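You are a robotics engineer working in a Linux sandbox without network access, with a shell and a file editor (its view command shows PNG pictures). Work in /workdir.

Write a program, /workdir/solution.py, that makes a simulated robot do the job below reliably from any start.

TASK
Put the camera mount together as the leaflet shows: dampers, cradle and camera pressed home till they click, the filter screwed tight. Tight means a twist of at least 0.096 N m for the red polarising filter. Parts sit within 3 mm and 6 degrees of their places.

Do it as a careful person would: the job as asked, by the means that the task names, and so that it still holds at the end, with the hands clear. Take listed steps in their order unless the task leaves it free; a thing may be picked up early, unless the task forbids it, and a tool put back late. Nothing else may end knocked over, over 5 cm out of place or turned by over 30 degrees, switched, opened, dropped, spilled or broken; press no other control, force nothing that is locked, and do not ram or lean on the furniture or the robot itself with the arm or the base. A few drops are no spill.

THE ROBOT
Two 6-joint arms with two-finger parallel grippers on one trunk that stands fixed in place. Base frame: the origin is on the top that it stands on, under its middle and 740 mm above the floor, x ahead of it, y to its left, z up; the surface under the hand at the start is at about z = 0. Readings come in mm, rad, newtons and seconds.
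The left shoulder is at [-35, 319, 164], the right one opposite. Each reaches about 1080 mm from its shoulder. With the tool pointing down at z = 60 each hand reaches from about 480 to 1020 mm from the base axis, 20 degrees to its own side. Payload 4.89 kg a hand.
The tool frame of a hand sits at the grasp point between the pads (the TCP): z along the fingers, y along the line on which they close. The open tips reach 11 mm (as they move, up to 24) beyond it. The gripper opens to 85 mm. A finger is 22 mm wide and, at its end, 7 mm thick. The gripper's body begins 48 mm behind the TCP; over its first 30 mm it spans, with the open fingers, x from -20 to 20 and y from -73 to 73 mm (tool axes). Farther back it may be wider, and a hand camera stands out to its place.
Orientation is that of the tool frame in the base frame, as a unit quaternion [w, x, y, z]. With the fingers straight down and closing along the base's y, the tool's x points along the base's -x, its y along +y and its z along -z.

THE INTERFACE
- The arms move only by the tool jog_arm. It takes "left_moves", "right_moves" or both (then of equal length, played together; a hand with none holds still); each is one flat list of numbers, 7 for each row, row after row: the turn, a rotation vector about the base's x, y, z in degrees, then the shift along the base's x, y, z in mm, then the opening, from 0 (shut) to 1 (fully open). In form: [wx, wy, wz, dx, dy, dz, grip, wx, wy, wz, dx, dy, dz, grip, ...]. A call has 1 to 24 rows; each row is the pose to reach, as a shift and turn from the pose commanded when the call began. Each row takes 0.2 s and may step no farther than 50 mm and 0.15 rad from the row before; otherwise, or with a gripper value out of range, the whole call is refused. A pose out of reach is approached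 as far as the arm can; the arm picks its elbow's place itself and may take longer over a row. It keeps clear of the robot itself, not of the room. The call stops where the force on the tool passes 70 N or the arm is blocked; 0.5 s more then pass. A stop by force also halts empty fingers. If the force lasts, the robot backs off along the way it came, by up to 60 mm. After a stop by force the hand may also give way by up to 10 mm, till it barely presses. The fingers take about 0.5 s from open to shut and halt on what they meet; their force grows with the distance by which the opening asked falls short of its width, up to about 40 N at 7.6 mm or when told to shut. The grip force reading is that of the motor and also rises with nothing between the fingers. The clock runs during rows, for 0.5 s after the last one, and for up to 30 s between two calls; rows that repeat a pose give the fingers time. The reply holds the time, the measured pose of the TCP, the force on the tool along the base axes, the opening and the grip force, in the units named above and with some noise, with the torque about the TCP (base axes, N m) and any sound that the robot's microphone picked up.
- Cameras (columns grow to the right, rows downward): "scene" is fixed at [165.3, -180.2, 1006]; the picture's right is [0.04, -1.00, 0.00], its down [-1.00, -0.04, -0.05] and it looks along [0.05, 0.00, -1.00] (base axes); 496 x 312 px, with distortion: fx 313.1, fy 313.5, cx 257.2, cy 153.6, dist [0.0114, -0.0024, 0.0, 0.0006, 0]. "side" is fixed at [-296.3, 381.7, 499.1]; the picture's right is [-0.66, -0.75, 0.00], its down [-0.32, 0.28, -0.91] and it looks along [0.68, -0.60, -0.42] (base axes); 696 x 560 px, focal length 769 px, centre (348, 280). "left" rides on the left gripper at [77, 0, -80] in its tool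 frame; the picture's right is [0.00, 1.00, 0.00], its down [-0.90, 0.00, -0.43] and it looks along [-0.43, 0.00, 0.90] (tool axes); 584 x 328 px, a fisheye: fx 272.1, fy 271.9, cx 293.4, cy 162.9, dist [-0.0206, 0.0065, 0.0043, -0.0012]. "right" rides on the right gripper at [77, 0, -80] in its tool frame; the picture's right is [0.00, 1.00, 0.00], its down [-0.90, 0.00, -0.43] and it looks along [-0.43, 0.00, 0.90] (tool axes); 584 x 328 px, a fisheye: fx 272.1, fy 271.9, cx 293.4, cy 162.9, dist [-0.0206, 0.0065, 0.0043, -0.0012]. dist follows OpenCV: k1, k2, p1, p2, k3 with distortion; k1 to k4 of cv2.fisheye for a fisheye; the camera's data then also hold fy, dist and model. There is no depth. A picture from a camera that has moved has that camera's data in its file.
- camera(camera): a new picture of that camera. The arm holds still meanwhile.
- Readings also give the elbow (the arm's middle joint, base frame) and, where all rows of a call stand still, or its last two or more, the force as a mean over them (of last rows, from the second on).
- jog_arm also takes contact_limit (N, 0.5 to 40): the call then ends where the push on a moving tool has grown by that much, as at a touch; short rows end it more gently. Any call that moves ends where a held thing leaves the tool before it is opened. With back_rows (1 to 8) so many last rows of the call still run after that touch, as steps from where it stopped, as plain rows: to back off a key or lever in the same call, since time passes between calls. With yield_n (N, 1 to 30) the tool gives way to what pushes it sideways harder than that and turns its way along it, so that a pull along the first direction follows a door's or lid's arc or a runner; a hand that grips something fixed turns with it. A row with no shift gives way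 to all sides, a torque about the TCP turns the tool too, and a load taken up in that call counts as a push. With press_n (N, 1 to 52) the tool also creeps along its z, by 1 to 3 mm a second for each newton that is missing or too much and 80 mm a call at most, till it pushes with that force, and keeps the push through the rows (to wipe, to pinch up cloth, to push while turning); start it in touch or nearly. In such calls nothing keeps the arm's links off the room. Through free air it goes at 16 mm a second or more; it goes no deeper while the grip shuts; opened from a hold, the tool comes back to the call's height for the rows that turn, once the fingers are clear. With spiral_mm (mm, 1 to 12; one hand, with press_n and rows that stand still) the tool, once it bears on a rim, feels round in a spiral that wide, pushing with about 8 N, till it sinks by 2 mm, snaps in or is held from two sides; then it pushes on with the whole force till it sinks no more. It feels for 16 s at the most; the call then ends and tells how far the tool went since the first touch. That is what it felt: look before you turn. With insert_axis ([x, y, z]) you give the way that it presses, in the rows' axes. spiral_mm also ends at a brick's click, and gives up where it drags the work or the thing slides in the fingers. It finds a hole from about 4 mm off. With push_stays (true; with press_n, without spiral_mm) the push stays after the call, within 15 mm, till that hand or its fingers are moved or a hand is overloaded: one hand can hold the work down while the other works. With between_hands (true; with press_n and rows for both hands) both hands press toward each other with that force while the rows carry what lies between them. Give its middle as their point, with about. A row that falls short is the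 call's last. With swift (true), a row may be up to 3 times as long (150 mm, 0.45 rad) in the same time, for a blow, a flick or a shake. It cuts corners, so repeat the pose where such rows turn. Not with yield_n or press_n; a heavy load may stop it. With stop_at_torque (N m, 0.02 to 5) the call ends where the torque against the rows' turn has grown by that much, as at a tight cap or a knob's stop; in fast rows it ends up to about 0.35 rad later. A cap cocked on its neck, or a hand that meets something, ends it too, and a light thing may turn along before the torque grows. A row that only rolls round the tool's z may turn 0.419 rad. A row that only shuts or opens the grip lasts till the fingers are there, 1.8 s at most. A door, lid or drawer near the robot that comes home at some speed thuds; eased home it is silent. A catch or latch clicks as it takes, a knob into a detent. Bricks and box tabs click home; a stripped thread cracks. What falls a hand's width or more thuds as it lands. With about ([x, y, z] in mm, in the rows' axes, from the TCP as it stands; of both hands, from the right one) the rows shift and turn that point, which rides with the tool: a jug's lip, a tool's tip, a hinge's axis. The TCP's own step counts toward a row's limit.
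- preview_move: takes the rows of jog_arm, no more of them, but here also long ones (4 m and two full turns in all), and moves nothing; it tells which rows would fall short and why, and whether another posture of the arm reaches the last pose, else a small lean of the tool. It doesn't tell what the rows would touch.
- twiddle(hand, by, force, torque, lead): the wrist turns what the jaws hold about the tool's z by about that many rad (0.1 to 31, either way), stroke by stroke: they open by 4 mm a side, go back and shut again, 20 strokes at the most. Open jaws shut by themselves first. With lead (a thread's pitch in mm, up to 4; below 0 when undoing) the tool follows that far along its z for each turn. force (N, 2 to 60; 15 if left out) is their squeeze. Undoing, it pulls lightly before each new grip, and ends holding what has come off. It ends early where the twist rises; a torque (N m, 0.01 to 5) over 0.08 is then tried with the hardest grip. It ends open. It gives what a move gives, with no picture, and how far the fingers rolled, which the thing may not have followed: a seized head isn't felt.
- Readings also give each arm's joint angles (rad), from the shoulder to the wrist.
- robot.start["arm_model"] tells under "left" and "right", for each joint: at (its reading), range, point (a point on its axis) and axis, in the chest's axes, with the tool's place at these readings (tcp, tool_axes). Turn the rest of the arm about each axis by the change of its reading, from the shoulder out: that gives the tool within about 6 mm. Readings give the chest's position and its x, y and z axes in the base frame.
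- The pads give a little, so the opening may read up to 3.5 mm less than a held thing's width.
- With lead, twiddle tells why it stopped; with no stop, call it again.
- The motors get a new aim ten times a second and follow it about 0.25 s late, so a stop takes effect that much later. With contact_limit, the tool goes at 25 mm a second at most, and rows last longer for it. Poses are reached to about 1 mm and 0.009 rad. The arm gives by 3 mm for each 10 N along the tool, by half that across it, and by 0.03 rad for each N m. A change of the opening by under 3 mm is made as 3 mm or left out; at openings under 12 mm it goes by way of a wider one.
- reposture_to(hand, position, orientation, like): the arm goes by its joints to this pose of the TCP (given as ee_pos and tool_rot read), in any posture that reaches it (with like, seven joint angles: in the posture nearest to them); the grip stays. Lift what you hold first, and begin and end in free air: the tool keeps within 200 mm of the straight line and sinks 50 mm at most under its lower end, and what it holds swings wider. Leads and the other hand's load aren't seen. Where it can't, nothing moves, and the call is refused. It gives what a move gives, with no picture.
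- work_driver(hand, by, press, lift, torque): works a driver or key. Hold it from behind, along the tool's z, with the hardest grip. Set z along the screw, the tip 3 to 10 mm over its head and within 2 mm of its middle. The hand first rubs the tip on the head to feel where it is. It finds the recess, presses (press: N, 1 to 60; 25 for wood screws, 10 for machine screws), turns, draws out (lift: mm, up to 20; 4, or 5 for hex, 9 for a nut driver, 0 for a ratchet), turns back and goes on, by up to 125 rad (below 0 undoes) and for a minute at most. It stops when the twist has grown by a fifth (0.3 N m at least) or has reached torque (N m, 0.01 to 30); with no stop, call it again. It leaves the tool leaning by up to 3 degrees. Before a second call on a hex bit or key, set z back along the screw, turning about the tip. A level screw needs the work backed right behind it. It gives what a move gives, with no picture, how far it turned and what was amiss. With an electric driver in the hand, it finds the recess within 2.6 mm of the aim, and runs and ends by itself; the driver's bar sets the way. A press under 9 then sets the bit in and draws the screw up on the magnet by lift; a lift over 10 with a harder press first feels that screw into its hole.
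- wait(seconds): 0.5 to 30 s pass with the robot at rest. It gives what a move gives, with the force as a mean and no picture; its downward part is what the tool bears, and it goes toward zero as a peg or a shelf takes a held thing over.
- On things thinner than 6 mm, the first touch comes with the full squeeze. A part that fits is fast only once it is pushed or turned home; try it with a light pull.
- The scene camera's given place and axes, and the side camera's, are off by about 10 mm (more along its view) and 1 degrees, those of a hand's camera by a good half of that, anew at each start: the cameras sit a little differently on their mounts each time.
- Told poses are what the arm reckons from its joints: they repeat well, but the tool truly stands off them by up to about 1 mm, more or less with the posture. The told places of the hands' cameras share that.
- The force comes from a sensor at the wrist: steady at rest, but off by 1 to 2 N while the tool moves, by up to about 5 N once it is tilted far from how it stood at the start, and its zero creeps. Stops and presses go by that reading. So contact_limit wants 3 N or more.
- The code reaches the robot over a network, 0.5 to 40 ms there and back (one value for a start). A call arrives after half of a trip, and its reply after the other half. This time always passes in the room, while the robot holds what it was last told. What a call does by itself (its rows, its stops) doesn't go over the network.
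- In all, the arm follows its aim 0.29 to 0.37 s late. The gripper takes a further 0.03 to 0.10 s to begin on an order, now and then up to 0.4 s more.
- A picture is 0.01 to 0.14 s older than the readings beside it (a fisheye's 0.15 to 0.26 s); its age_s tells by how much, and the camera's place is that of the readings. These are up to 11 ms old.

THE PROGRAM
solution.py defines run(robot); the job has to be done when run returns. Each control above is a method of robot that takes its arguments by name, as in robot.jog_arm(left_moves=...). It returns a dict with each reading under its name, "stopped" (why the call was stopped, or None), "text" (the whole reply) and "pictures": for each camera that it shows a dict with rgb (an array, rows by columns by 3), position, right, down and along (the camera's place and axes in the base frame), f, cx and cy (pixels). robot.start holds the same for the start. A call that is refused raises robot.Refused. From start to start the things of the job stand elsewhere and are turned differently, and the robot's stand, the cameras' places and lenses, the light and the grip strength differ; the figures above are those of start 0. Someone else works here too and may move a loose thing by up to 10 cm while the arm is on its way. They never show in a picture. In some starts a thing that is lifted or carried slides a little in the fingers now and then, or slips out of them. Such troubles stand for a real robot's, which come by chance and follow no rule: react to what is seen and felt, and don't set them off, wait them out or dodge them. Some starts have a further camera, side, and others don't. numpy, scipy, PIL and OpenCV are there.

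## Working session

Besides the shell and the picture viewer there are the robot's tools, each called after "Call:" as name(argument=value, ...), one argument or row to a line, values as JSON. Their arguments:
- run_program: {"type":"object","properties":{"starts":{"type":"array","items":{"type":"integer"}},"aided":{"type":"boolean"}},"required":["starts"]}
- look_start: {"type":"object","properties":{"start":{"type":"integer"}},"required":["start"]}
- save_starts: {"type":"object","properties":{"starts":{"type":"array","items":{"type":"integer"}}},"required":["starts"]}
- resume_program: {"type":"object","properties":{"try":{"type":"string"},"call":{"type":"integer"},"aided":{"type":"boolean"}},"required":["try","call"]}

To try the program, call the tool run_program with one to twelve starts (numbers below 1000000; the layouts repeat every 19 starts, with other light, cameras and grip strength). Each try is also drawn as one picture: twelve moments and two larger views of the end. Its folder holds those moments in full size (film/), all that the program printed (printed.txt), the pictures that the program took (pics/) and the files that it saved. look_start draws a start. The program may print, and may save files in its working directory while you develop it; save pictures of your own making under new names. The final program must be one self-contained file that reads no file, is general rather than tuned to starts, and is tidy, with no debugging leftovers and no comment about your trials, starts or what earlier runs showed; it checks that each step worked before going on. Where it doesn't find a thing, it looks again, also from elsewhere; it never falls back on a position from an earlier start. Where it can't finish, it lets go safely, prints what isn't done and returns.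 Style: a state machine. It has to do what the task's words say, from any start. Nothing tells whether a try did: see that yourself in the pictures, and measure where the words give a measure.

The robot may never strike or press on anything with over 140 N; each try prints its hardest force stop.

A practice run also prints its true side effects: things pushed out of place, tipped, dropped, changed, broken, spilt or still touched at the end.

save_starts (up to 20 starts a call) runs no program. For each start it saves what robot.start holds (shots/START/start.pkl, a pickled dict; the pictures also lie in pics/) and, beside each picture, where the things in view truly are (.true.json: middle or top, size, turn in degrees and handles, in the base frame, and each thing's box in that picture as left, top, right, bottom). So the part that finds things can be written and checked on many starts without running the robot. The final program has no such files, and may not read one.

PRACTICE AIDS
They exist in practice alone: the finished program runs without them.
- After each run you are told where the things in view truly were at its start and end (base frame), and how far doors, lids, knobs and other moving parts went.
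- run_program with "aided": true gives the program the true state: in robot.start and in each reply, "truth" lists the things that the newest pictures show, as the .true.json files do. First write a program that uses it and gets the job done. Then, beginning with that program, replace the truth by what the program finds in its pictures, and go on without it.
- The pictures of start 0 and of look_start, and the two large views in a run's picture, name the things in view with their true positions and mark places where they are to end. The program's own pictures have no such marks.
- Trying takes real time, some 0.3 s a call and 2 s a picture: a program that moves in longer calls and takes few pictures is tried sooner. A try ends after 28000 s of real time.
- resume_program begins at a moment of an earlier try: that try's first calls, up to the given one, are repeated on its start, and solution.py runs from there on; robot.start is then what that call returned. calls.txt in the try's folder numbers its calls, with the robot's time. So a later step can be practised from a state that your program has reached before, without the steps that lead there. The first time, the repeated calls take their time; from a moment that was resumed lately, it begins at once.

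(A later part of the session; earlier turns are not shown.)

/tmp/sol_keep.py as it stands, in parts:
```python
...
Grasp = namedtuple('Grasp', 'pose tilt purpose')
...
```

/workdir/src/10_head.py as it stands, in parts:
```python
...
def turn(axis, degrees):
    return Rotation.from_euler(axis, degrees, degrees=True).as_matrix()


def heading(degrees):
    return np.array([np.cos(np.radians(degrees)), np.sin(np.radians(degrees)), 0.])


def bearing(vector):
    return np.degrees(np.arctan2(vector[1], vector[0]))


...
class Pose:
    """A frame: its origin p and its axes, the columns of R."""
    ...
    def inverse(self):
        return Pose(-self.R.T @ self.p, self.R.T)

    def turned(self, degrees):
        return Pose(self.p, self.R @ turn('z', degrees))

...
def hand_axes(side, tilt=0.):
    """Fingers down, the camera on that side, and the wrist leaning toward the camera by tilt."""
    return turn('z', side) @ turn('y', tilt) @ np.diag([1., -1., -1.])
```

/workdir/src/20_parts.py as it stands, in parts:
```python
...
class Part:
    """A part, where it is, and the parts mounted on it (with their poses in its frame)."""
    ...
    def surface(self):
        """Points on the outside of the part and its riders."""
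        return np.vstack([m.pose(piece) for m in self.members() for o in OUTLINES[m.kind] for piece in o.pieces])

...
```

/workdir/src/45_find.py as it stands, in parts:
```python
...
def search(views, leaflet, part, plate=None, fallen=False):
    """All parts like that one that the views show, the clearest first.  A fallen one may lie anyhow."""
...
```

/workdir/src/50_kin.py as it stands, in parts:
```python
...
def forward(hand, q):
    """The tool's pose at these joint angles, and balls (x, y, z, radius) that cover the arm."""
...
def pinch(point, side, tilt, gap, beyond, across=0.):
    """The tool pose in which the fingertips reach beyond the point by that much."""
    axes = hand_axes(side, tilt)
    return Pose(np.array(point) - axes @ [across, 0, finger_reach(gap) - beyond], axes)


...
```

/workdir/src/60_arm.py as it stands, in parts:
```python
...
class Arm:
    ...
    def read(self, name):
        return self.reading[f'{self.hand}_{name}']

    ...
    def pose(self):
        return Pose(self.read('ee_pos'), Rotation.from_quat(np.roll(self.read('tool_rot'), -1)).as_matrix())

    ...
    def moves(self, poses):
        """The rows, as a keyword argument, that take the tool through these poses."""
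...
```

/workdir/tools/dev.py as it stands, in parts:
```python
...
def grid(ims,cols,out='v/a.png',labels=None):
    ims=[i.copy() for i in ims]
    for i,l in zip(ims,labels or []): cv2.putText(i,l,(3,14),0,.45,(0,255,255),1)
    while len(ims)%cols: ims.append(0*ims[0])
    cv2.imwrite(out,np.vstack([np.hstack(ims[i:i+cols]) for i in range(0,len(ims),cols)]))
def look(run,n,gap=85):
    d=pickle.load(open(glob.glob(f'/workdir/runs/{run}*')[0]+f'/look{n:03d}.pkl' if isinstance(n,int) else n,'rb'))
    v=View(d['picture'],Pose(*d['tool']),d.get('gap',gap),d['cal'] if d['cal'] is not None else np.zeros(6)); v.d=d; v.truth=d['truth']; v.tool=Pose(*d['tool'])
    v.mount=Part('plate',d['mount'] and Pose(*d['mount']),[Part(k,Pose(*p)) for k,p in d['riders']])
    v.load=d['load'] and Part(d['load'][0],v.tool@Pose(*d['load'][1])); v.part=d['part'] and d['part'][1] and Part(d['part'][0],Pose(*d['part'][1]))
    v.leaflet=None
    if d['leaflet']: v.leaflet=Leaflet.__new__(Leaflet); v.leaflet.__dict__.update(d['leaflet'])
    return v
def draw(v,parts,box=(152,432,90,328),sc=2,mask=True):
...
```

```bash
cd /workdir && cat tools/build.sh tools/debug.py tools/trouble.sh tools/stats.py tools/dev.py; cat solution.py | tail -50; ls runs | tail -30
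```

```text
#!/bin/bash
# usage: build.sh [final] ; env DROPS="{'damper':.3}" DROPMAX=2 SEED=0
cd /workdir; cat src/[0-9]*.py > solution.py
if [ "$1" != final ]; then echo "STATES='prepare survey seek choose approach take set_down align press put_back inspect engage screw regrip unscrew recover finish give_up'.split(); STATES=[s for s in STATES if hasattr(Job,s)]; DROPS=dict(${DROPS}); DROPMAX=${DROPMAX:-2}; SEED=${SEED:-0}" >> solution.py; cat tools/debug.py >> solution.py; fi
python -m pyflakes solution.py 2>/dev/null | head; python -c "import ast;ast.parse(open('solution.py').read())"; wc -l solution.py


# ======== development hooks (not part of the final program)
def tilt_of(tool): return np.degrees(np.arctan2(-tool.R[2, 0], -tool.R[2, 2]))
import pickle as _pk, time as _tm, traceback as _tb, sys as _sys
_LOG = open('log.txt', 'w'); _N = [0]; _JOB = [None]; _STATE = ['']
def _log(*a):
    print(*a, file=_LOG); _LOG.flush()
def _r(v, n=1): return np.round(np.asarray(v, float), n).tolist()
_play = Arm.play; _DROP = [bool(DROPS)]; _DROPPED = Counter(); _RNG = None
def _play2(self, poses, **o):
    try:
        if self.load and _DROP[0] and not o and _sys._getframe(1).f_code.co_name == 'follow' and _STATE[0] in ('align', 'set_down') and _RNG.random() < DROPS.get(self.load.kind, 0) and _DROPPED[self.load.kind] < DROPMAX:
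            _DROPPED[self.load.kind] += 1
            k = max(0, len(poses) - 1 - int(_RNG.choice([0, 1, 2, 2, 3, 3, 4, 5, 6, 8]))); now = self.pose; rows = []; g = min(85, self.gap + 14) / 85
            for i, pose in enumerate((poses + [poses[-1]] * 3)[:k + 4]): rows += [*Rotation.from_matrix(pose.R @ now.R.T).as_rotvec(degrees=True), *(pose.p - now.p), g if i > k else 0]
            self.reading = self.robot.jog_arm(**{f'{self.hand}_moves': [float(x) for x in rows]})
            kind, self.load = self.load.kind, None
            raise Trouble(f'TEST DROP of the {kind}')
        return _play(self, poses, **o)
    finally:
        _N[0] += 1; l = self.reading
        ex = [s.replace('the force on the tool changed by as much as was asked','TOUCH').split('; the commanded')[0][:200] for s in l['text'].split('\n') if not s.startswith(('left_', 'right_', 'chest', 't:', 'left joints', 'right joints'))]
        if o or ex or self.opening == 0 and len(poses) == 4 and not self.load:
            _log(f'   #{_N[0]} t{l["t"]}', self.hand[0], {k: v for k, v in o.items() if k != 'about'}, self.read('ee_pos'), round(self.side), 'aim', _r(poses[-1].p), 'F', self.read('contact_force'), 'Mz', self.read('moment')[2], 'gap', self.read('finger_gap'), self.read('grip_force'), ex or '')
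Arm.play = _play2
_accepts = Arm.accepts
def _accepts2(self, stops, then):
    r = _accepts(self, stops, then); _N[0] += 1
    if not r: _log('   preview refuses', _r(forward(self.hand, stops[-1])[0].p, 0), _r(stops[-1], 2))
    return r
Arm.accepts = _accepts2
_look = Arm.look
def _look2(self):
    r = self.robot.camera(camera=self.hand); _N[0] += 1; p = r['pictures'][self.hand]; j = _JOB[0]
    def pp(x): return None if x is None else (x.p, x.R)
    _pk.dump(dict(picture=p, cal=self.camera_error, truth=r.get('truth'), tool=pp(self.pose), hand=self.hand, gap=self.read('finger_gap'), state=_STATE[0], t=self.reading['t'],
                  loose=[(x.kind, pp(x.pose)) for x in j.loose], load=self.load and (self.load.kind, pp(self.load.pose)), mount=pp(j.mount.pose), riders=[(x.kind, pp(x.pose)) for x in j.mount.riders],
                  part=j.part and (j.part.kind, pp(j.part.pose)), leaflet=j.leaflet and j.leaflet.__dict__), open(f'look{_N[0]:03d}.pkl', 'wb'))
    _log(f'   #{_N[0]} look', self.hand[0], _r(self.pose.p, 0), round(self.side), round(tilt_of(self.pose)))
    return View(p, self.pose, self.read('finger_gap'), np.zeros(6) if self.camera_error is None else self.camera_error)
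Arm.look = _look2
_fit = fit
def fit(views, outlines, start, *a, **k):
    f = _fit(views, outlines, start, *a, **k); who = _sys._getframe(1).f_code.co_name
    if who not in ('<genexpr>', 'search') and not (who == 'spot' and _sys._getframe(2).f_code.co_name != 'locate'):
        d = f.pose.p - start.p; w = Rotation.from_matrix(f.pose.R @ start.R.T).as_rotvec(degrees=True)
        if len(a) > 1: d, w = a[1].T @ d, a[1].T @ w
        _log(f'      fit {who}/{outlines[0].channel}', _r(f.pose.p), 'd', _r(d), 'w', _r(w), f'score {f.score:.2f} shown {f.shown:.2f}')
    return f
def _wrap(name):
    f = getattr(Job, name)
    def g(self):
        _STATE[0] = name; _log(f'{name} {self.part.kind if self.part else ""} t{self.arm.reading["t"]} cpu{_tm.process_time():.0f}')
        try: r = f(self)
        except Exception as e:
            _log('  !!', repr(e))
            if not isinstance(e, Trouble): _log(_tb.format_exc())
            raise
        if name == 'survey': _log('   stock', ' '.join('%s(%d,%d,%d/%d)' % (p.kind[:3], *p.middle, p.pose.slant) for p in self.parts()), dict(self.missing()) or '')
        if name == 'screw' and self.thread: _log('   turned', round(self.thread.turned))
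        if name == 'take' and self.grasp: _log('   grasp', self.arm.hand, self.grasp.purpose, round(tilt_of(self.grasp.pose)), self.grasp.tilt, self.grasp.opening)
        return r
    setattr(Job, name, g)
for _n in STATES: _wrap(_n)
_examine = Job.examine
def _examine2(self, part, side):
    _examine(self, part, side)
    if part.kind in self.suspects: _log('   examined %s(%d,%d,%d/%d)' % (part.kind[:3], *part.middle, part.pose.slant))
Job.examine = _examine2
def run(robot):
    global _RNG
    _RNG = np.random.default_rng(int(robot.start['pictures']['left']['rgb'].sum()) + SEED)
    _JOB[0] = Job(robot)
    try: _JOB[0].run()
    except Exception as e: _log(_tb.format_exc()); print('CRASH', repr(e)[:150])
#!/bin/bash
# usage: trouble.sh run [lines before]
for d in runs/$1*; do if grep -q '!!' $d/log.txt; then echo "== $d"; grep -v ' look [lr]' $d/log.txt | grep -B${2:-2} '!!' | grep -v '^--' | sed 's/stopped in row [0-9]* ([a-z]* hand): //' | cut -c1-190; fi; done
import re,glob,sys,collections,numpy as np
S=collections.defaultdict(list)
for d in sorted(glob.glob(f'runs/{sys.argv[1]}*')):
    L=open(d+'/log.txt').read().split('\n'); st=''; sc=[]; g=[]
    for l in L:
        if l and l[0]!=' ': st=' '.join(l.split()[:2])
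        m=re.search(r'fit (\S+) .* d (\[.*?\]) w (\[.*?\]) score (\S+) shown',l)
        if m: S[st+' '+m[1].split('/')[0]].append((float(m[4]),d.split('t')[-1],eval(m[2]),eval(m[3])))
        m=re.search(r"'press_n': (\d+), 'stop_at_torque': (\S+)\} (\[.*?\]) (\S+) aim.*Mz (\S+) gap",l)
        if m: sc.append(f"{'S' if float(m[2])>.12 else ''}{'!' if 'stopped' in l else ''}{m[5]}")
        m=re.search(r'turned (\d+)',l)
        if m: t=m[1]
        m=re.search(r'gap \S+ (\d\d\.\d)',l)
        if m: g.append(float(m[1]))
    print(d[9:],'grip',round(np.median(g)) if g else '', 'turned',t if sc else '',' '.join(sc), 'presses',sum(l.startswith('press') for l in L),'snaps',sum('snap' in l for l in L), 'takes',sum(l.startswith('take') for l in L))
if len(sys.argv)>2:
  for k,v in sorted(S.items()):
    v.sort(); D=np.array([x[2] for x in v]); W=np.array([x[3] for x in v]); print(k,len(v),'low',[(x[0],x[1]) for x in v[:3]],'med',v[len(v)//2][0],'maxd',abs(D).max(0),abs(W).max(0))
import glob,pickle,json,sys,os,time
for _f in sorted(glob.glob('/workdir/src/[0-9]*.py')): exec(compile(open(_f).read(),_f,'exec'))
CALS=pickle.load(open('/workdir/v/cals.pkl','rb'))
def load(f,cal=None):
    p,last,truth=pickle.load(open(f,'rb'))
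    if cal is None: cal=CALS.get(os.path.dirname(f),CALS['runs/005_start10'])
    v=View(p,tcp(last),last['left_finger_gap'],cal); v.last=last; v.truth=truth; v.name=f; return v
def tcp(last,h='left'):
    q=last[h+'_tool_rot']; return Pose(last[h+'_ee_pos'],Rotation.from_quat([q[1],q[2],q[3],q[0]]).as_matrix())
def truepose(t):
    k=t['name'].split()[-1]; c=np.array(t['centre'])
    if k=='damper' and t['tilt']>45:
        R=turn('z',t['yaw']+180)@turn('y',90); return k,Pose(np.r_[c[:2],8.5]-13*R[:,2],R)
    return k,Pose([c[0],c[1],t['foot_top_z'][0]],turn('z',t['yaw']))
def overlay(v,items,size=110,sc=3,centre=None):
    im=cv2.resize((255*(v.rgb[...,::-1]/255.)**.8).astype(np.uint8),None,fx=sc,fy=sc,interpolation=cv2.INTER_CUBIC)
    for kind,pose in items:
        for o in OUTLINES[kind]:
            e,_=find_edges(v,o,pose,1)
            if not len(e.points): continue
            for a,b,w in zip(v.pixels(pose(e.points)),v.pixels(e.found),e.weight):
                cv2.circle(im,tuple(((a+.5)*sc-.5).round().astype(int)),1,(0,255,0),-1)
                if w>.3: cv2.circle(im,tuple(((b+.5)*sc-.5).round().astype(int)),0,(255,0,255),-1)
    if size is None: return im
    c=v.pixels(items[0][1]([0,0,12]) if centre is None else centre)*sc
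    return cv2.getRectSubPix(im,(size*sc,size*sc),(float(round(c[0])),float(round(c[1]))))
def grid(ims,cols,out='v/a.png',labels=None):
    ims=[i.copy() for i in ims]
    for i,l in zip(ims,labels or []): cv2.putText(i,l,(3,14),0,.45,(0,255,255),1)
    while len(ims)%cols: ims.append(0*ims[0])
    cv2.imwrite(out,np.vstack([np.hstack(ims[i:i+cols]) for i in range(0,len(ims),cols)]))
def look(run,n,gap=85):
    d=pickle.load(open(glob.glob(f'/workdir/runs/{run}*')[0]+f'/look{n:03d}.pkl' if isinstance(n,int) else n,'rb'))
    v=View(d['picture'],Pose(*d['tool']),d.get('gap',gap),d['cal'] if d['cal'] is not None else np.zeros(6)); v.d=d; v.truth=d['truth']; v.tool=Pose(*d['tool'])
    v.mount=Part('plate',d['mount'] and Pose(*d['mount']),[Part(k,Pose(*p)) for k,p in d['riders']])
    v.load=d['load'] and Part(d['load'][0],v.tool@Pose(*d['load'][1])); v.part=d['part'] and d['part'][1] and Part(d['part'][0],Pose(*d['part'][1]))
    v.leaflet=None
    if d['leaflet']: v.leaflet=Leaflet.__new__(Leaflet); v.leaflet.__dict__.update(d['leaflet'])
    return v
def draw(v,parts,box=(152,432,90,328),sc=2,mask=True):
    im=cv2.resize((255*(v.rgb[...,::-1]/255.)**.7).astype(np.uint8),None,fx=sc,fy=sc,interpolation=cv2.INTER_CUBIC)
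    if mask: cv2.drawContours(im,cv2.findContours(cv2.resize(v.hidden,None,fx=sc,fy=sc,interpolation=0),cv2.RETR_LIST,cv2.CHAIN_APPROX_NONE)[0],-1,(0,200,255),1)
    for p in parts:
        if not p or not p.pose: continue
        for o in p.outlines():
            e,_=find_edges(v,o,p.pose,1)
            if not len(e.points): continue
            for a,b,w in zip(v.pixels(p.pose(e.points)),v.pixels(e.found),e.weight):
                cv2.circle(im,tuple(((a+.5)*sc-.5).round().astype(int)),1,(0,255,0) if w>.5 else (0,0,255),-1)
    return im[int(box[2]*sc):int(box[3]*sc),int(box[0]*sc):int(box[1]*sc)]
        self.follow(stops)
        self.settle(goal)
        return True

    def grip(self, opening):
        if opening != self.opening:
            self.opening = opening
            self.play([self.pose] * 4)

    def rise(self, by):
        """Goes up, and toward the shoulder where the reach ends."""
        q = self.raised(self.pose, self.pose.p[2] + by)
        self.line(self.pose + by * UP if q is None else forward(self.hand, q)[0])


def between(stops, step):
    """Joint angles along straight legs through the stops; the light wrist joints count for less."""
    for a, b in zip(stops, stops[1:]):
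        yield from np.linspace(a, b, int(norm((b - a) * [1, 1, 1, .5, .5, .2]) / step) + 2)[1:]


def angle_between(a, b):
    return np.arccos(np.clip((np.sum(a.R * b.R) - 1) / 2, -1, 1))


READY = {'left': Pose([300, -120, 300], hand_axes(180)), 'right': Pose([380, -300, 320], hand_axes(180))}
LEFT_ASIDE = Pose([380, 220, 340], hand_axes(180))
RIGHT_UPRIGHT = np.array([0, 0, .45, 0, np.pi / 2, 0])
RIGHT_PARKED = RIGHT_UPRIGHT + [np.pi / 2, 0, 0, 0, 0, 0]


import pickle,re
def run(robot):
    arm=Arm(robot,'left'); arm.opening=36; print(arm.joints, robot.start['right_joint angles'])
    for q in ([1.18, 0.69, 1.42, 2.22, 1.38, -2.6],[1.18, 0.69, 1.41, 2.21, 1.38, 0.54]):
        q=np.array(q); top=forward('left',q)[0]; qs=np.linspace(arm.joints,q,21)[1:]
        print(top.p, robot.preview_move(**arm.moves([forward('left',x)[0] for x in qs]+[top+-k*UP for k in (10,20,30,43)]))['text'][:330])
    arm.line(Pose([280,-250,150],hand_axes(50)),30)
    for xy in ((150,-380),(120,-340),(60,-300),(180,-420)):
      for op in (27,85):
        arm.opening=op; line=[]
        for lean,side in ((30,50),(30,140),(30,230),(45,50)):
            d=(np.array(xy)-[60,-420]); az=bearing(d); d=np.r_[d/norm(d),0]
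            R=turn('z',az)@turn('y',lean)@turn('z',side-50)@np.diag([1.,-1,-1])
            q=inverse('left',Pose(np.array([60,-420,25])+d*190,R))
            if q is None: line.append('X'); continue
            ps=[forward('left',x)[0] for x in np.linspace(arm.joints,q,13)[1:]]; ps+=[ps[-1]+-d*10*k for k in range(1,13)]
            t=robot.preview_move(**arm.moves(ps))['text']; m=re.search(r'row (\d+): (.*?); short by (\S+) mm',t)
            line.append(f'{lean}/{side}:'+(f'{m[2].split()[-1]} r={190-10*(int(m[1])-12)+float(m[3]):.0f}' if m else 'OK'))
        print(round(az),op,*line)
017_start3
017_start4
017_start5
018_start0
018_start1
018_start11
018_start3
018_start4
018_start5
018_start6
018_start7
018_start8
018_start9
019_start4
020_start0
020_start12
020_start13
020_start14
020_start15
020_start16
020_start17
020_start18
020_start2
021_start12
022_start12
023_start12
023_start18
024_start18
025_start18
026_start18
```

```bash
cd /workdir && ls runs/024_start18 | head -80; tail -60 runs/024_start18/log.txt | cut -c1-200; cat runs/026_start18/printed.txt
```

```text
calls.txt
film
film.png
log.txt
look013.pkl
look017.pkl
look021.pkl
look026.pkl
look030.pkl
look034.pkl
look039.pkl
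look043.pkl
look047.pkl
look060.pkl
look064.pkl
look068.pkl
look073.pkl
look077.pkl
look081.pkl
look085.pkl
look090.pkl
look1002.pkl
look1006.pkl
look1011.pkl
look1016.pkl
look1036.pkl
look1040.pkl
look1044.pkl
look1049.pkl
look1053.pkl
look1057.pkl
look1061.pkl
look1065.pkl
look1069.pkl
look107.pkl
look1073.pkl
look1078.pkl
look1083.pkl
look1101.pkl
look1105.pkl
look1109.pkl
look111.pkl
look1114.pkl
look1118.pkl
look1122.pkl
look1126.pkl
look1130.pkl
look1134.pkl
look1138.pkl
look1144.pkl
look1149.pkl
look117.pkl
look130.pkl
look134.pkl
look140.pkl
look146.pkl
look156.pkl
look161.pkl
look167.pkl
look182.pkl
look186.pkl
look192.pkl
look198.pkl
look211.pkl
look215.pkl
look221.pkl
look234.pkl
look238.pkl
look244.pkl
look250.pkl
look263.pkl
look267.pkl
look271.pkl
look289.pkl
look293.pkl
look297.pkl
look302.pkl
look306.pkl
look310.pkl
look314.pkl
   preview refuses [171.0, -326.0, 69.0] [1.18, 0.68, 1.42, 2.22, 1.37, 0.53]
   preview refuses [177.0, -331.0, 69.0] [1.18, 0.7, 1.4, 2.21, 1.37, -2.61]
  !! Trouble('neither hand can get at the damper')
recover damper t1294.3 cpu120
survey damper t1298.2 cpu120
   #1036 look l [295.0, -170.0, 327.0] 180 -20
   #1040 look l [332.0, -92.0, 322.0] 110 0
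   #1044 look l [290.0, -182.0, 317.0] 20 -20
   #1049 look l [335.0, -217.0, 315.0] -110 -5
   #1053 look l [296.0, -169.0, 206.0] -180 28
   #1057 look l [376.0, -157.0, 175.0] 140 0
   #1061 look l [300.0, -330.0, 221.0] 110 -5
   stock pla(231,-270,6/0) dam(161,-336,8/89) cra(349,-360,5/0) cam(174,-145,18/0) fil(452,-197,4/0) 
seek damper t1340.0 cpu126
   #1065 look l [232.0, -272.0, 84.0] 110 0
      fit spot/light [232.2, -270.8, 0.0] d [0.4, -0.3, 0.0] w [0.0, 0.0, -0.0] score 0.80 shown 1.00
choose plate t1349.4 cpu127
approach damper t1349.4 cpu127
   #1069 look l [164.0, -336.0, 95.0] 20 0
   #1073 look l [165.0, -335.0, 96.0] 20 0
   #1078 look l [182.0, -340.0, 93.0] 170 -15
   #1083 look l [164.0, -335.0, 95.0] 50 0
   examined dam(162,-337,8/89)
   preview refuses [173.0, -328.0, 69.0] [1.18, 0.69, 1.41, 2.21, 1.37, -2.61]
   preview refuses [177.0, -332.0, 69.0] [1.17, 0.7, 1.4, 2.21, 1.37, -2.62]
   preview refuses [176.0, -330.0, 69.0] [1.18, 0.69, 1.4, 2.21, 1.37, 0.52]
   preview refuses [176.0, -330.0, 69.0] [1.18, 0.69, 1.4, 2.21, 1.37, 0.52]
   preview refuses [173.0, -328.0, 69.0] [1.18, 0.69, 1.41, 2.21, 1.37, -2.61]
   preview refuses [177.0, -332.0, 69.0] [1.17, 0.7, 1.4, 2.21, 1.37, -2.62]
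  !! Trouble('neither hand can get at the damper')
recover damper t1378.2 cpu131
survey damper t1382.1 cpu131
   #1101 look l [295.0, -170.0, 328.0] 180 -20
   #1105 look l [333.0, -93.0, 322.0] 110 0
   #1109 look l [290.0, -182.0, 318.0] 20 -20
   #1114 look l [334.0, -217.0, 315.0] -110 -5
   #1118 look l [296.0, -170.0, 205.0] 180 28
   #1122 look l [375.0, -157.0, 175.0] 140 0
   #1126 look l [300.0, -330.0, 220.0] 110 -5
   stock pla(231,-270,6/0) dam(161,-336,8/89) cra(349,-360,5/0) cam(174,-145,18/0) fil(452,-197,4/0) 
seek damper t1423.4 cpu138
   #1130 look l [233.0, -272.0, 85.0] 110 0
      fit spot/light [232.2, -270.9, 0.0] d [0.4, -0.6, 0.0] w [0.0, 0.0, 0.1] score 0.82 shown 1.00
choose plate t1432.8 cpu138
approach damper t1432.8 cpu138
   #1134 look l [164.0, -336.0, 95.0] 20 0
   #1138 look l [165.0, -336.0, 95.0] 20 0
   #1144 look l [182.0, -339.0, 93.0] 170 -15
   #1149 look l [164.0, -334.0, 95.0] 50 0
   examined dam(162,-337,8/89)
   preview refuses [171.0, -326.0, 69.0] [1.18, 0.68, 1.42, 2.22, 1.38, 0.55]
   preview refuses [172.0, -328.0, 69.0] [1.18, 0.69, 1.42, 2.22, 1.38, -2.59]
   preview refuses [177.0, -331.0, 69.0] [1.18, 0.7, 1.4, 2.21, 1.38, -2.6]
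   preview refuses [176.0, -330.0, 69.0] [1.18, 0.69, 1.41, 2.22, 1.38, 0.54]
   preview refuses [171.0, -326.0, 69.0] [1.18, 0.68, 1.42, 2.22, 1.38, 0.55]
   preview refuses [177.0, -331.0, 69.0] [1.18, 0.7, 1.4, 2.21, 1.38, -2.6]
   preview refuses [172.0, -328.0, 69.0] [1.18, 0.69, 1.42, 2.22, 1.38, -2.59]
   preview refuses [176.0, -330.0, 69.0] [1.18, 0.69, 1.41, 2.22, 1.38, 0.54]
  !! Trouble('neither hand can get at the damper')
give_up damper t1463.3 cpu143
[ 1.176  0.813  1.1    1.773  1.353 -2.129] [1.571, 0.003, 0.0, 0.443, -0.003, 1.574, 0.007]
[ 172.65544664 -325.69827509   65.31141251] left hand would fall short: row 14, 15, 16, 17, 18, 19, 20, 21, 22, 23, 24 (row 14: the arm would meet the robot's body; short by 2.0 mm and 0.07 rad; no clear posture reaches the last pose from here; it does with the tool turned by [-0.419, 0.314, 0.0] rad about the base axes)
[ 173.41572784 -327.54368006   68.68524193] left hand would fall short: row 12, 13, 14, 15, 16, 17, 18, 19, 20, 21, 22, 23, 24 (row 12: the arm would meet the robot's body; short by 0.0 mm and 0.07 rad; no clear posture reaches the last pose from here; it does with the tool turned by [-0.419, 0.314, 0.0] rad about the base axes)
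24 27 30/50:body r=106 30/140:body r=125 30/230:arm r=112 45/50:body r=105
24 85 30/50:body r=106 30/140:body r=125 30/230:arm r=112 45/50:body r=105
53 27 30/50:body r=110 30/140:body r=136 30/230:arm r=115 45/50:body r=110
53 85 30/50:body r=110 30/140:body r=136 30/230:arm r=115 45/50:body r=110
90 27 30/50:body r=204 30/140:body r=203 30/230:body r=203 45/50:body r=208
90 85 30/50:body r=204 30/140:body r=203 30/230:body r=203 45/50:body r=208
0 27 30/50:body r=111 30/140:body r=136 30/230:arm r=111 X
0 85 30/50:body r=111 30/140:body r=136 30/230:arm r=111 X
```

Call:
look_start(
  start=18,
)

```text
t: 0.0
left_ee_pos: [475.4, -5.7, 259.6]
left_tool_rot: [0.0, -0.001, 1.0, 0.0]
left_contact_force: [0.0, 0.0, 0.0]
left_moment: [0.0, 0.0, 0.0]
left_finger_gap: 85.1
left_grip_force: 0.1
left_joint angles: [0.571, 0.225, 0.0, 1.543, 1.768, 1.571, 0.571]
left_elbow: [135.9, 362.9, 577.9]
right_ee_pos: [443.5, -502.4, 291.7]
right_tool_rot: [0.0, -0.001, 1.0, 0.001]
right_contact_force: [0.0, 0.0, 0.0]
right_moment: [0.0, 0.0, 0.0]
right_finger_gap: 85.1
right_grip_force: 0.1
right_joint angles: [-0.562, -0.291, 0.0, 1.957, 1.667, 1.569, -0.564]
right_elbow: [-39.0, -349.1, 571.0]
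chest position: [-0.1, -0.2, 163.9]
chest axes: [[1.0, 0.0004, 0.0], [-0.0004, 1.0, 0.0], [0.0, 0.0, 1.0]]
pictures: runs/027_start18/pics/000_scene.png, runs/027_start18/pics/000_right.png, runs/027_start18/pics/000_left.png, runs/027_start18/pics/000_side.png
```

```bash
cd /workdir && cat src/10_head.py src/20_parts.py src/50_kin.py src/60_arm.py > solution.py && cat >> solution.py <<'E'
import re
def run(robot):
    arm=Arm(robot,'left'); arm.opening=36; q0=arm.joints; print(q0)
    def probe(*stops):
        qs=[]
        a=q0
        for s in stops[:-1]:
            qs+=list(np.linspace(a,s,7)[1:]); a=np.array(s)
        qs+=list(np.linspace(a,stops[-1],25-len(qs))[1:])
        t=robot.preview_move(**arm.moves([forward('left',x)[0] for x in qs]))['text']; m=re.search(r'row (\d+): (.*?); short by (\S+) mm and (\S+)',t)
        if not m: return 'OK'
        q=qs[int(m[1])-1]; return f'{m[2].split()[-1]} at {np.round(q,2)} tcp {forward("left",q)[0].p.round()} short {m[3]} {m[4]}'
    # hand kept high: elbow nearly straight
    for s in (1.0,1.1,1.18,1.25,1.35):
        a=np.array([s,1.0,.5,1.5,1.57,-2.1]); b=np.array([s,.2,.9,1.1,1.57,-2.1])
        print(s,probe(a,b))
    for l in (.3,.5,.7,.9):
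        a=np.array([.9,l,1.5-l,1.5,1.57,-2.1]); b=a+[.9,0,0,0,0,0]
        print('lift',l,probe(a,b))
E
```

```text
(no output)
```

Call:
resume_program(
  try="runs/024_start18",
  call=271,
)

```text
start 18: the program ran to its end; ended at 373 s after 9 calls; force stops 0; side effects: none; picture: runs/028_start18/film.png
truly, at the start (base frame, mm): mount plate middle [358.0, -479.0, 8.0], turned -178.0 degrees; blue rubber damper middle [197.0, -382.0, 8.0], turned -8.0 degrees; blue rubber damper middle [379.0, -215.0, 8.0], turned 95.0 degrees; blue rubber damper middle [324.0, -219.0, 8.0], turned -84.0 degrees; blue rubber damper middle [339.0, -152.0, 8.0], turned 101.0 degrees; orange camera cradle middle [349.0, -361.0, 7.0], turned -9.0 degrees; white survey camera middle [174.0, -146.0, 23.0], turned 63.0 degrees; red polarising filter middle [452.0, -198.0, 6.0], turned 97.0 degrees; scrap tray middle [368.0, 50.0, 12.0], turned 0.0 degrees; yellow spinner cone middle [338.0, 250.0, 116.0], turned -90.0 degrees; knurled propeller nut middle [338.0, 250.0, 96.0], turned -90.0 degrees; blue clamp washer middle [338.0, 250.0, 85.0], turned -90.0 degrees; new propeller middle [338.0, 250.0, 76.0], turned -90.0 degrees; thruster leaflet middle [632.0, 250.0, 133.0], turned -90.0 degrees; camera mount leaflet middle [630.0, -290.0, 133.0], turned -91.0 degrees
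truly, at the end (base frame, mm): mount plate middle [231.0, -271.0, 8.0], turned -148.0 degrees; blue rubber damper middle [159.0, -335.0, 8.0], turned 53.0 degrees; blue rubber damper middle [277.0, -267.0, 22.0], turned -118.0 degrees; blue rubber damper middle [255.0, -231.0, 22.0], turned 55.0 degrees; blue rubber damper middle [207.0, -310.0, 22.0], turned -85.0 degrees; orange camera cradle middle [349.0, -361.0, 7.0], turned -9.0 degrees; white survey camera middle [174.0, -146.0, 23.0], turned 63.0 degrees; red polarising filter middle [452.0, -198.0, 6.0], turned 97.0 degrees; scrap tray middle [368.0, 50.0, 12.0], turned 0.0 degrees
[ 1.176  0.813  1.1    1.773  1.353 -2.129]
1.0 OK
1.1 OK
1.18 OK
1.25 OK
1.35 arm at [ 1.26  0.91  0.8   1.64  1.46 -2.11] tcp [ 151. -397.  126.] short 18.0 0.035
lift 0.3 body at [ 1.75  0.3   1.2   1.5   1.57 -2.1 ] tcp [-182. -163.  356.] short 25.0 0.035
lift 0.5 OK
lift 0.7 arm at [ 1.35  0.7   0.8   1.5   1.57 -2.1 ] tcp [  97. -356.  275.] short 15.0 0.017
lift 0.9 arm at [ 1.35  0.9   0.6   1.5   1.57 -2.1 ] tcp [ 110. -413.  214.] short 30.0 0.035
```

```bash
cd /workdir && cat src/10_head.py src/20_parts.py src/50_kin.py src/60_arm.py > solution.py && cat >> solution.py <<'E'
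import re
def run(robot):
    arm=Arm(robot,'left'); arm.opening=36
    arm.line(Pose([290,-260,130],hand_axes(50)),30); q0=arm.joints
    for az in (0,30,55,75):
      for z in (22,65):
        line=[]
        for side,lean in ((0,0),(90,0),(180,0),(0,13),(90,13),(0,25),(90,25)):
            d=heading(az)
            R=turn('z',az)@turn('y',lean)@turn('z',side)@np.diag([1.,-1,-1])
            q=inverse('left',Pose(np.array([60,-420,z])+d*240,R))
            if q is None: line.append('X'); continue
            ps=[forward('left',x)[0] for x in np.linspace(q0,q,11)[1:]]; ps+=[ps[-1]+-d*10*k for k in range(1,15)]
            t=robot.preview_move(**arm.moves(ps))['text']; m=re.search(r'row (\d+): (.*?); short by (\S+) mm',t)
            line.append(f'{side}/{lean}:'+(f'{m[2].split()[-1]} r={240-10*(int(m[1])-10)+float(m[3]):.0f}' if m else 'OK'))
        print(az,z,*line)
E
```

```text
(no output)
```

Call:
resume_program(
  try="runs/024_start18",
  call=271,
)

```text
start 18: the program ran to its end; ended at 377 s after 57 calls; force stops 0; side effects: none; picture: runs/029_start18/film.png
truly, at the start (base frame, mm): mount plate middle [358.0, -479.0, 8.0], turned -178.0 degrees; blue rubber damper middle [197.0, -382.0, 8.0], turned -8.0 degrees; blue rubber damper middle [379.0, -215.0, 8.0], turned 95.0 degrees; blue rubber damper middle [324.0, -219.0, 8.0], turned -84.0 degrees; blue rubber damper middle [339.0, -152.0, 8.0], turned 101.0 degrees; orange camera cradle middle [349.0, -361.0, 7.0], turned -9.0 degrees; white survey camera middle [174.0, -146.0, 23.0], turned 63.0 degrees; red polarising filter middle [452.0, -198.0, 6.0], turned 97.0 degrees; scrap tray middle [368.0, 50.0, 12.0], turned 0.0 degrees; yellow spinner cone middle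 [338.0, 250.0, 116.0], turned -90.0 degrees; knurled propeller nut middle [338.0, 250.0, 96.0], turned -90.0 degrees; blue clamp washer middle [338.0, 250.0, 85.0], turned -90.0 degrees; new propeller middle [338.0, 250.0, 76.0], turned -90.0 degrees; thruster leaflet middle [632.0, 250.0, 133.0], turned -90.0 degrees; camera mount leaflet middle [630.0, -290.0, 133.0], turned -91.0 degrees
truly, at the end (base frame, mm): mount plate middle [231.0, -271.0, 8.0], turned -148.0 degrees; blue rubber damper middle [159.0, -335.0, 8.0], turned 53.0 degrees; blue rubber damper middle [277.0, -267.0, 22.0], turned -118.0 degrees; blue rubber damper middle [255.0, -231.0, 22.0], turned 55.0 degrees; blue rubber damper middle [207.0, -310.0, 22.0], turned -85.0 degrees; orange camera cradle middle [349.0, -361.0, 7.0], turned -9.0 degrees; white survey camera middle [174.0, -146.0, 23.0], turned 63.0 degrees; red polarising filter middle [452.0, -198.0, 6.0], turned 97.0 degrees; camera mount leaflet middle [630.0, -290.0, 133.0], turned -91.0 degrees; scrap tray middle [368.0, 50.0, 12.0], turned 0.0 degrees
0 22 0/0:arm r=132 90/0:body r=164 180/0:arm r=173 0/13:body r=113 90/13:body r=149 0/25:body r=111 90/25:body r=139
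0 65 0/0:arm r=133 90/0:arm r=145 180/0:arm r=174 0/13:arm r=120 90/13:body r=139 0/25:body r=124 90/25:body r=139
30 22 0/0:arm r=134 90/0:body r=159 180/0:arm r=174 0/13:body r=110 90/13:body r=145 0/25:body r=108 90/25:body r=134
30 65 0/0:arm r=134 90/0:arm r=146 180/0:arm r=175 0/13:arm r=117 90/13:body r=131 0/25:body r=121 90/25:body r=133
55 22 0/0:arm r=135 90/0:body r=165 180/0:arm r=175 0/13:body r=111 90/13:body r=150 0/25:body r=109 90/25:body r=139
55 65 0/0:arm r=135 90/0:arm r=147 180/0:arm r=176 0/13:arm r=119 90/13:body r=139 0/25:body r=122 90/25:body r=139
75 22 0/0:arm r=136 90/0:body r=159 180/0:arm r=176 0/13:body r=111 90/13:body r=145 0/25:body r=108 90/25:body r=134
75 65 0/0:arm r=136 90/0:arm r=149 180/0:arm r=178 0/13:arm r=117 90/13:body r=132 0/25:body r=121 90/25:body r=133
```

```bash
cd /workdir && cat src/10_head.py src/20_parts.py src/50_kin.py src/60_arm.py > solution.py && cat >> solution.py <<'E'
import re
def run(robot):
    arm=Arm(robot,'left'); arm.opening=36
    arm.line(Pose([290,-260,130],hand_axes(50)),30); q0=arm.joints
    for q in ([1.18, 0.69, 1.42, 2.22, 1.38, -2.6],[1.18, 0.69, 1.41, 2.21, 1.38, 0.54],[1.18, 0.69, 1.41, 2.21, 1.38, -1.0]):
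        top=forward('left',np.array(q))[0]; print(top.p.round(), top.R.round(2).tolist(), top.yaw)
        for az in (0,40,80):
            d=heading(az); qq=inverse('left',top+d*100)
            ps=[forward('left',x)[0] for x in np.linspace(q0,qq,11)[1:]]; ps+=[ps[-1]+-d*10*k for k in range(1,15)]
            t=robot.preview_move(**arm.moves(ps))['text']; print(az,t[:260])
E
```

```text
(no output)
```

Call:
resume_program(
  try="runs/024_start18",
  call=271,
)

```text
start 18: the program ran to its end; ended at 376 s after 10 calls; force stops 0; side effects: none; picture: runs/030_start18/film.png
truly, at the start (base frame, mm): mount plate middle [358.0, -479.0, 8.0], turned -178.0 degrees; blue rubber damper middle [197.0, -382.0, 8.0], turned -8.0 degrees; blue rubber damper middle [379.0, -215.0, 8.0], turned 95.0 degrees; blue rubber damper middle [324.0, -219.0, 8.0], turned -84.0 degrees; blue rubber damper middle [339.0, -152.0, 8.0], turned 101.0 degrees; orange camera cradle middle [349.0, -361.0, 7.0], turned -9.0 degrees; white survey camera middle [174.0, -146.0, 23.0], turned 63.0 degrees; red polarising filter middle [452.0, -198.0, 6.0], turned 97.0 degrees; scrap tray middle [368.0, 50.0, 12.0], turned 0.0 degrees; yellow spinner cone middle [338.0, 250.0, 116.0], turned -90.0 degrees; knurled propeller nut middle [338.0, 250.0, 96.0], turned -90.0 degrees; blue clamp washer middle [338.0, 250.0, 85.0], turned -90.0 degrees; new propeller middle [338.0, 250.0, 76.0], turned -90.0 degrees; thruster leaflet middle [632.0, 250.0, 133.0], turned -90.0 degrees; camera mount leaflet middle [630.0, -290.0, 133.0], turned -91.0 degrees
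truly, at the end (base frame, mm): mount plate middle [231.0, -271.0, 8.0], turned -148.0 degrees; blue rubber damper middle [159.0, -335.0, 8.0], turned 53.0 degrees; blue rubber damper middle [277.0, -267.0, 22.0], turned -118.0 degrees; blue rubber damper middle [255.0, -231.0, 22.0], turned 55.0 degrees; blue rubber damper middle [207.0, -310.0, 22.0], turned -85.0 degrees; orange camera cradle middle [349.0, -361.0, 7.0], turned -9.0 degrees; white survey camera middle [174.0, -146.0, 23.0], turned 63.0 degrees; red polarising filter middle [452.0, -198.0, 6.0], turned 97.0 degrees; camera mount leaflet middle [630.0, -290.0, 133.0], turned -91.0 degrees; scrap tray middle [368.0, 50.0, 12.0], turned 0.0 degrees
[ 173. -326.   65.] [[0.8, -0.59, -0.13], [-0.6, -0.78, -0.17], [-0.0, 0.22, -0.98]] -37.201346191811794
0 left hand would fall short: row 22, 23, 24 (row 22: the arm would meet the robot's body; short by 8.0 mm and 0.0 rad; no clear posture reaches the last pose from here)
40 left hand would fall short: row 22, 23, 24 (row 22: the arm would meet the robot's body; short by 9.0 mm and 0.0 rad; no clear posture reaches the last pose from here)
80 left hand would fall short: row 23, 24 (row 23: the arm would meet the robot's body; short by 7.0 mm and 0.0 rad; no clear posture reaches the last pose from here)
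[ 173. -328.   69.] [[-0.8, 0.59, -0.13], [0.61, 0.78, -0.17], [0.0, -0.22, -0.98]] 142.70959813460587
0 left hand would fall short: row 22, 23, 24 (row 22: the arm would meet the robot's body; short by 9.0 mm and 0.0 rad; no clear posture reaches the last pose from here)
40 left hand would fall short: row 22, 23, 24 (row 22: the arm would meet the robot's body; short by 9.0 mm and 0.0 rad; no clear posture reaches the last pose from here)
80 left hand would fall short: row 23, 24 (row 23: the arm would meet the robot's body; short by 8.0 mm and 0.0 rad; no clear posture reaches the last pose from here)
[ 173. -328.   69.] [[0.57, 0.81, -0.13], [0.8, -0.58, -0.17], [-0.22, -0.01, -0.98]] 54.552825659260776
0 every row is in reach
40 left hand would fall short: row 23, 24 (row 23: the arm would meet the robot's body; short by 9.0 mm and 0.0 rad; no clear posture reaches the last pose from here)
80 left hand would fall short: row 24 (row 24: the arm would meet the robot's body; short by 9.0 mm and 0.0 rad; no clear posture reaches the last pose from here)
```

```bash
cd /workdir && cat > /tmp/a.py <<'E'
exec(open('tools/dev.py').read())
v=look('024_start18',1083); print(v.part.pose.p, v.part.pose.R.round(2)); print([t for t in v.truth if 'damper' in t['name']][:1])
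grid([draw(v,[v.part,v.mount],(0,584,0,328),2)],1)
E
python /tmp/a.py
```

```text
[ 169.84868442 -342.95718466    8.4       ] [[-0.   -0.63 -0.77]
 [ 0.   -0.77  0.63]
 [-1.    0.    0.  ]]
[{'name': 'blue rubber damper', 'centre': [159.0, -335.0, 8.0], 'size': [17.0, 17.0, 26.0], 'yaw': 53.0, 'tilt': 90, 'foot_top_z': [-2.0, 18.0]}]
```

View /workdir/v/a.png

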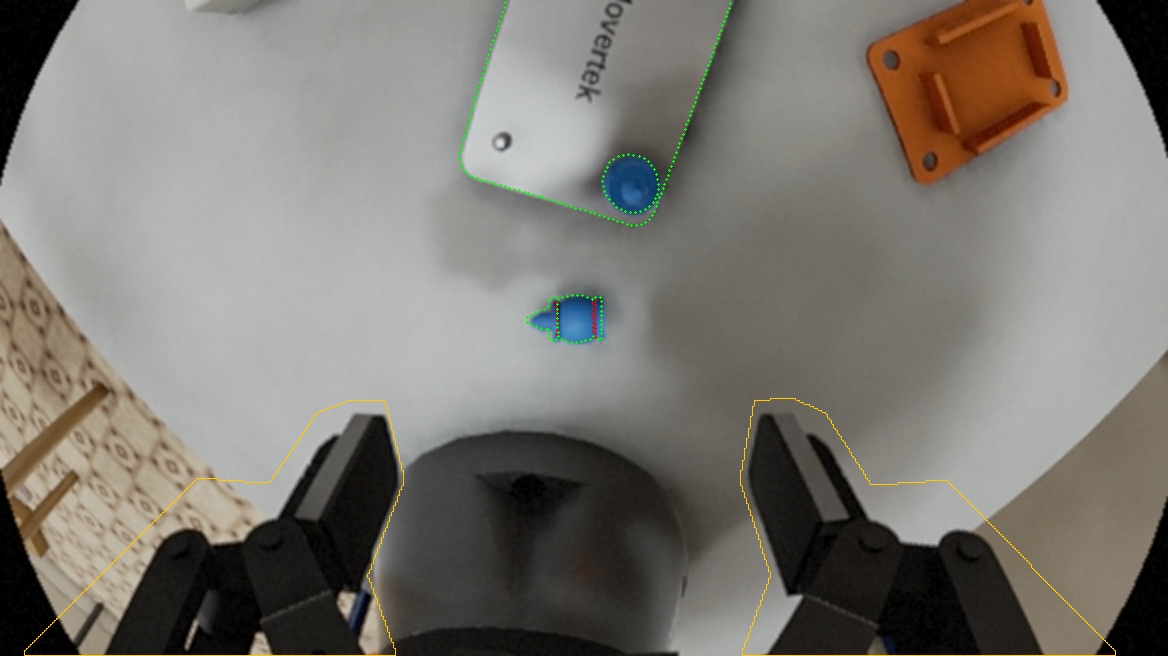

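```bash
cd /workdir && cat > /tmp/e.py <<'E'
import sys; sys.path.insert(0,'tools'); from sub import sub
sub('''    def grasp(way, tilt, then, purpose, roll=0):
        beyond = min(7, (7.9 - 12 * abs(np.sin(np.radians(tilt)))) / np.cos(np.radians(tilt))) - abs(roll) / 3
        pose = frame.turned(roll) @ pinch(point, 90 - 90 * way, tilt - way * slant, width, beyond, across - 1)
        return Grasp(pose, width, min(85, width + play), then, purpose)
''','''    def beyond(tilt):
        return min(7, (7.9 - 12 * abs(np.sin(np.radians(tilt)))) / np.cos(np.radians(tilt)))

    def grasp(way, tilt, then, purpose, roll=0):
        pose = pinch(point, 90 - 90 * way, tilt - way * slant, width, beyond(tilt) - abs(roll) / 3, across - 1)
        return Grasp(frame.turned(roll) @ pose, width, min(85, width + play), then, purpose)

    def end_to_end(way, tilt):
        length = kind.size[2]
        pose = pinch(frame([0, 0, length / 2]), bearing(frame.R[:, 2]) + 90 * way, tilt, length, beyond(tilt), across)
        return Grasp(pose, length, min(85, length + play), tilt, 'move')
''','''        yield [grasp(way, 0, 0, 'move', roll) for way in (1, -1) for roll in (-13, 13)]
''','''        yield [grasp(way, 0, 0, 'move', roll) for way in (1, -1) for roll in (-13, 13)]
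    for lean in (0, 10, 20, 30) if abs(slant - 90) < 12 else ():
        yield [end_to_end(way, tilt) for way in (1, -1) for tilt in {lean, -lean}]
''','''        held.p[1] = 0
''','''        sideways = Part(part.kind, held).surface()[:, 1]
        held.p[1] -= (sideways.min() + sideways.max()) / 2
''')
E
python /tmp/e.py && tools/build.sh
```

```text
1537 solution.py
```

Call:
run_program(
  starts=[18],
  aided=true,
)

```text
start 18: the program ran to its end; ended at 749 s after 522 calls; force stops 0; side effects: none; picture: runs/031_start18/film.png
truly, at the start (base frame, mm): mount plate middle [358.0, -479.0, 8.0], turned -178.0 degrees; blue rubber damper middle [197.0, -382.0, 8.0], turned -8.0 degrees; blue rubber damper middle [379.0, -215.0, 8.0], turned 95.0 degrees; blue rubber damper middle [324.0, -219.0, 8.0], turned -84.0 degrees; blue rubber damper middle [339.0, -152.0, 8.0], turned 101.0 degrees; orange camera cradle middle [349.0, -361.0, 7.0], turned -9.0 degrees; white survey camera middle [174.0, -146.0, 23.0], turned 63.0 degrees; red polarising filter middle [452.0, -198.0, 6.0], turned 97.0 degrees; scrap tray middle [368.0, 50.0, 12.0], turned 0.0 degrees; yellow spinner cone middle [338.0, 250.0, 116.0], turned -90.0 degrees; knurled propeller nut middle [338.0, 250.0, 96.0], turned -90.0 degrees; blue clamp washer middle [338.0, 250.0, 85.0], turned -90.0 degrees; new propeller middle [338.0, 250.0, 76.0], turned -90.0 degrees; thruster leaflet middle [632.0, 250.0, 133.0], turned -90.0 degrees; camera mount leaflet middle [630.0, -290.0, 133.0], turned -91.0 degrees
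truly, at the end (base frame, mm): mount plate middle [210.0, -252.0, 8.0], turned -173.0 degrees; blue rubber damper middle [166.0, -236.0, 22.0], turned -130.0 degrees; blue rubber damper middle [172.0, -278.0, 22.0], turned 113.0 degrees; blue rubber damper middle [248.0, -226.0, 22.0], turned 23.0 degrees; blue rubber damper middle [253.0, -268.0, 22.0], turned -11.0 degrees; orange camera cradle middle [210.0, -252.0, 34.0], turned 8.0 degrees; white survey camera middle [210.0, -252.0, 53.0], turned 8.0 degrees; red polarising filter middle [210.0, -252.0, 78.0], turned 172.0 degrees; scrap tray middle [368.0, 50.0, 12.0], turned 0.0 degrees; camera mount leaflet middle [630.0, -290.0, 133.0], turned -91.0 degrees; new propeller middle [338.0, 250.0, 76.0], turned -90.0 degrees
The camera mount is put together.
```

```bash
cd /workdir && grep -n 'grasp\|!!\|stock\|refuses' runs/031_start18/log.txt | cut -c1-200; python tools/stats.py 031
```

```text
10:   stock pla(359,-477,6/0) dam(379,-212,8/89) dam(325,-221,8/89) dam(200,-381,8/89) dam(338,-148,8/89) cra(349,-360,5/0) cam(174,-145,18/0) fil(452,-197,4/0) 
31:   grasp right move -10 -10 85
48:   grasp left mount 0 0 85
63:   grasp left stand 20 -45 36
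78:   grasp left mount 0 0 36
98:   grasp left stand 20 -45 36
113:   grasp left mount 0 0 36
133:   grasp left stand 20 -45 36
148:   grasp left mount 0 0 36
168:   grasp left move 0 0 36
183:   grasp left stand 20 -45 36
198:   grasp left mount 0 0 36
218:   grasp left mount 0 0 68
238:   grasp left mount 0 0 64
258:   grasp left mount 0 0 55
start18 grip 30 turned 1064 0.01 0.0 -0.02 -0.01 0.01 !-0.15 S!-0.12 presses 6 snaps 6 takes 14
```

View /workdir/runs/031_start18/film.png

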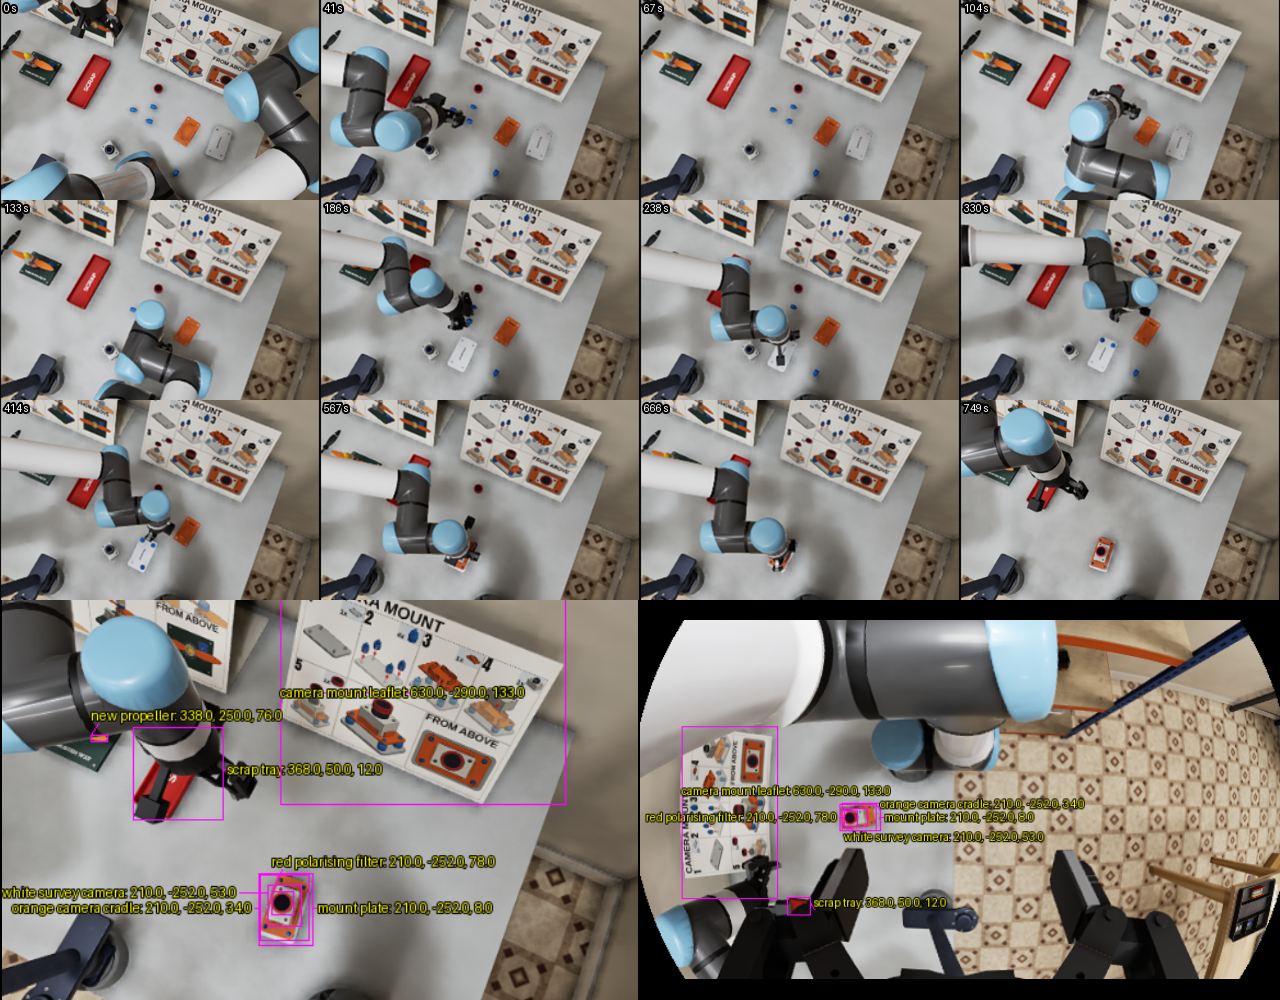

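```bash
cd /workdir && DROPS="{'damper':.2,'cradle':.6,'camera':.6,'filter':.6,'plate':.5}" DROPMAX=1 SEED=0 tools/build.sh
```

```text
1537 solution.py
```

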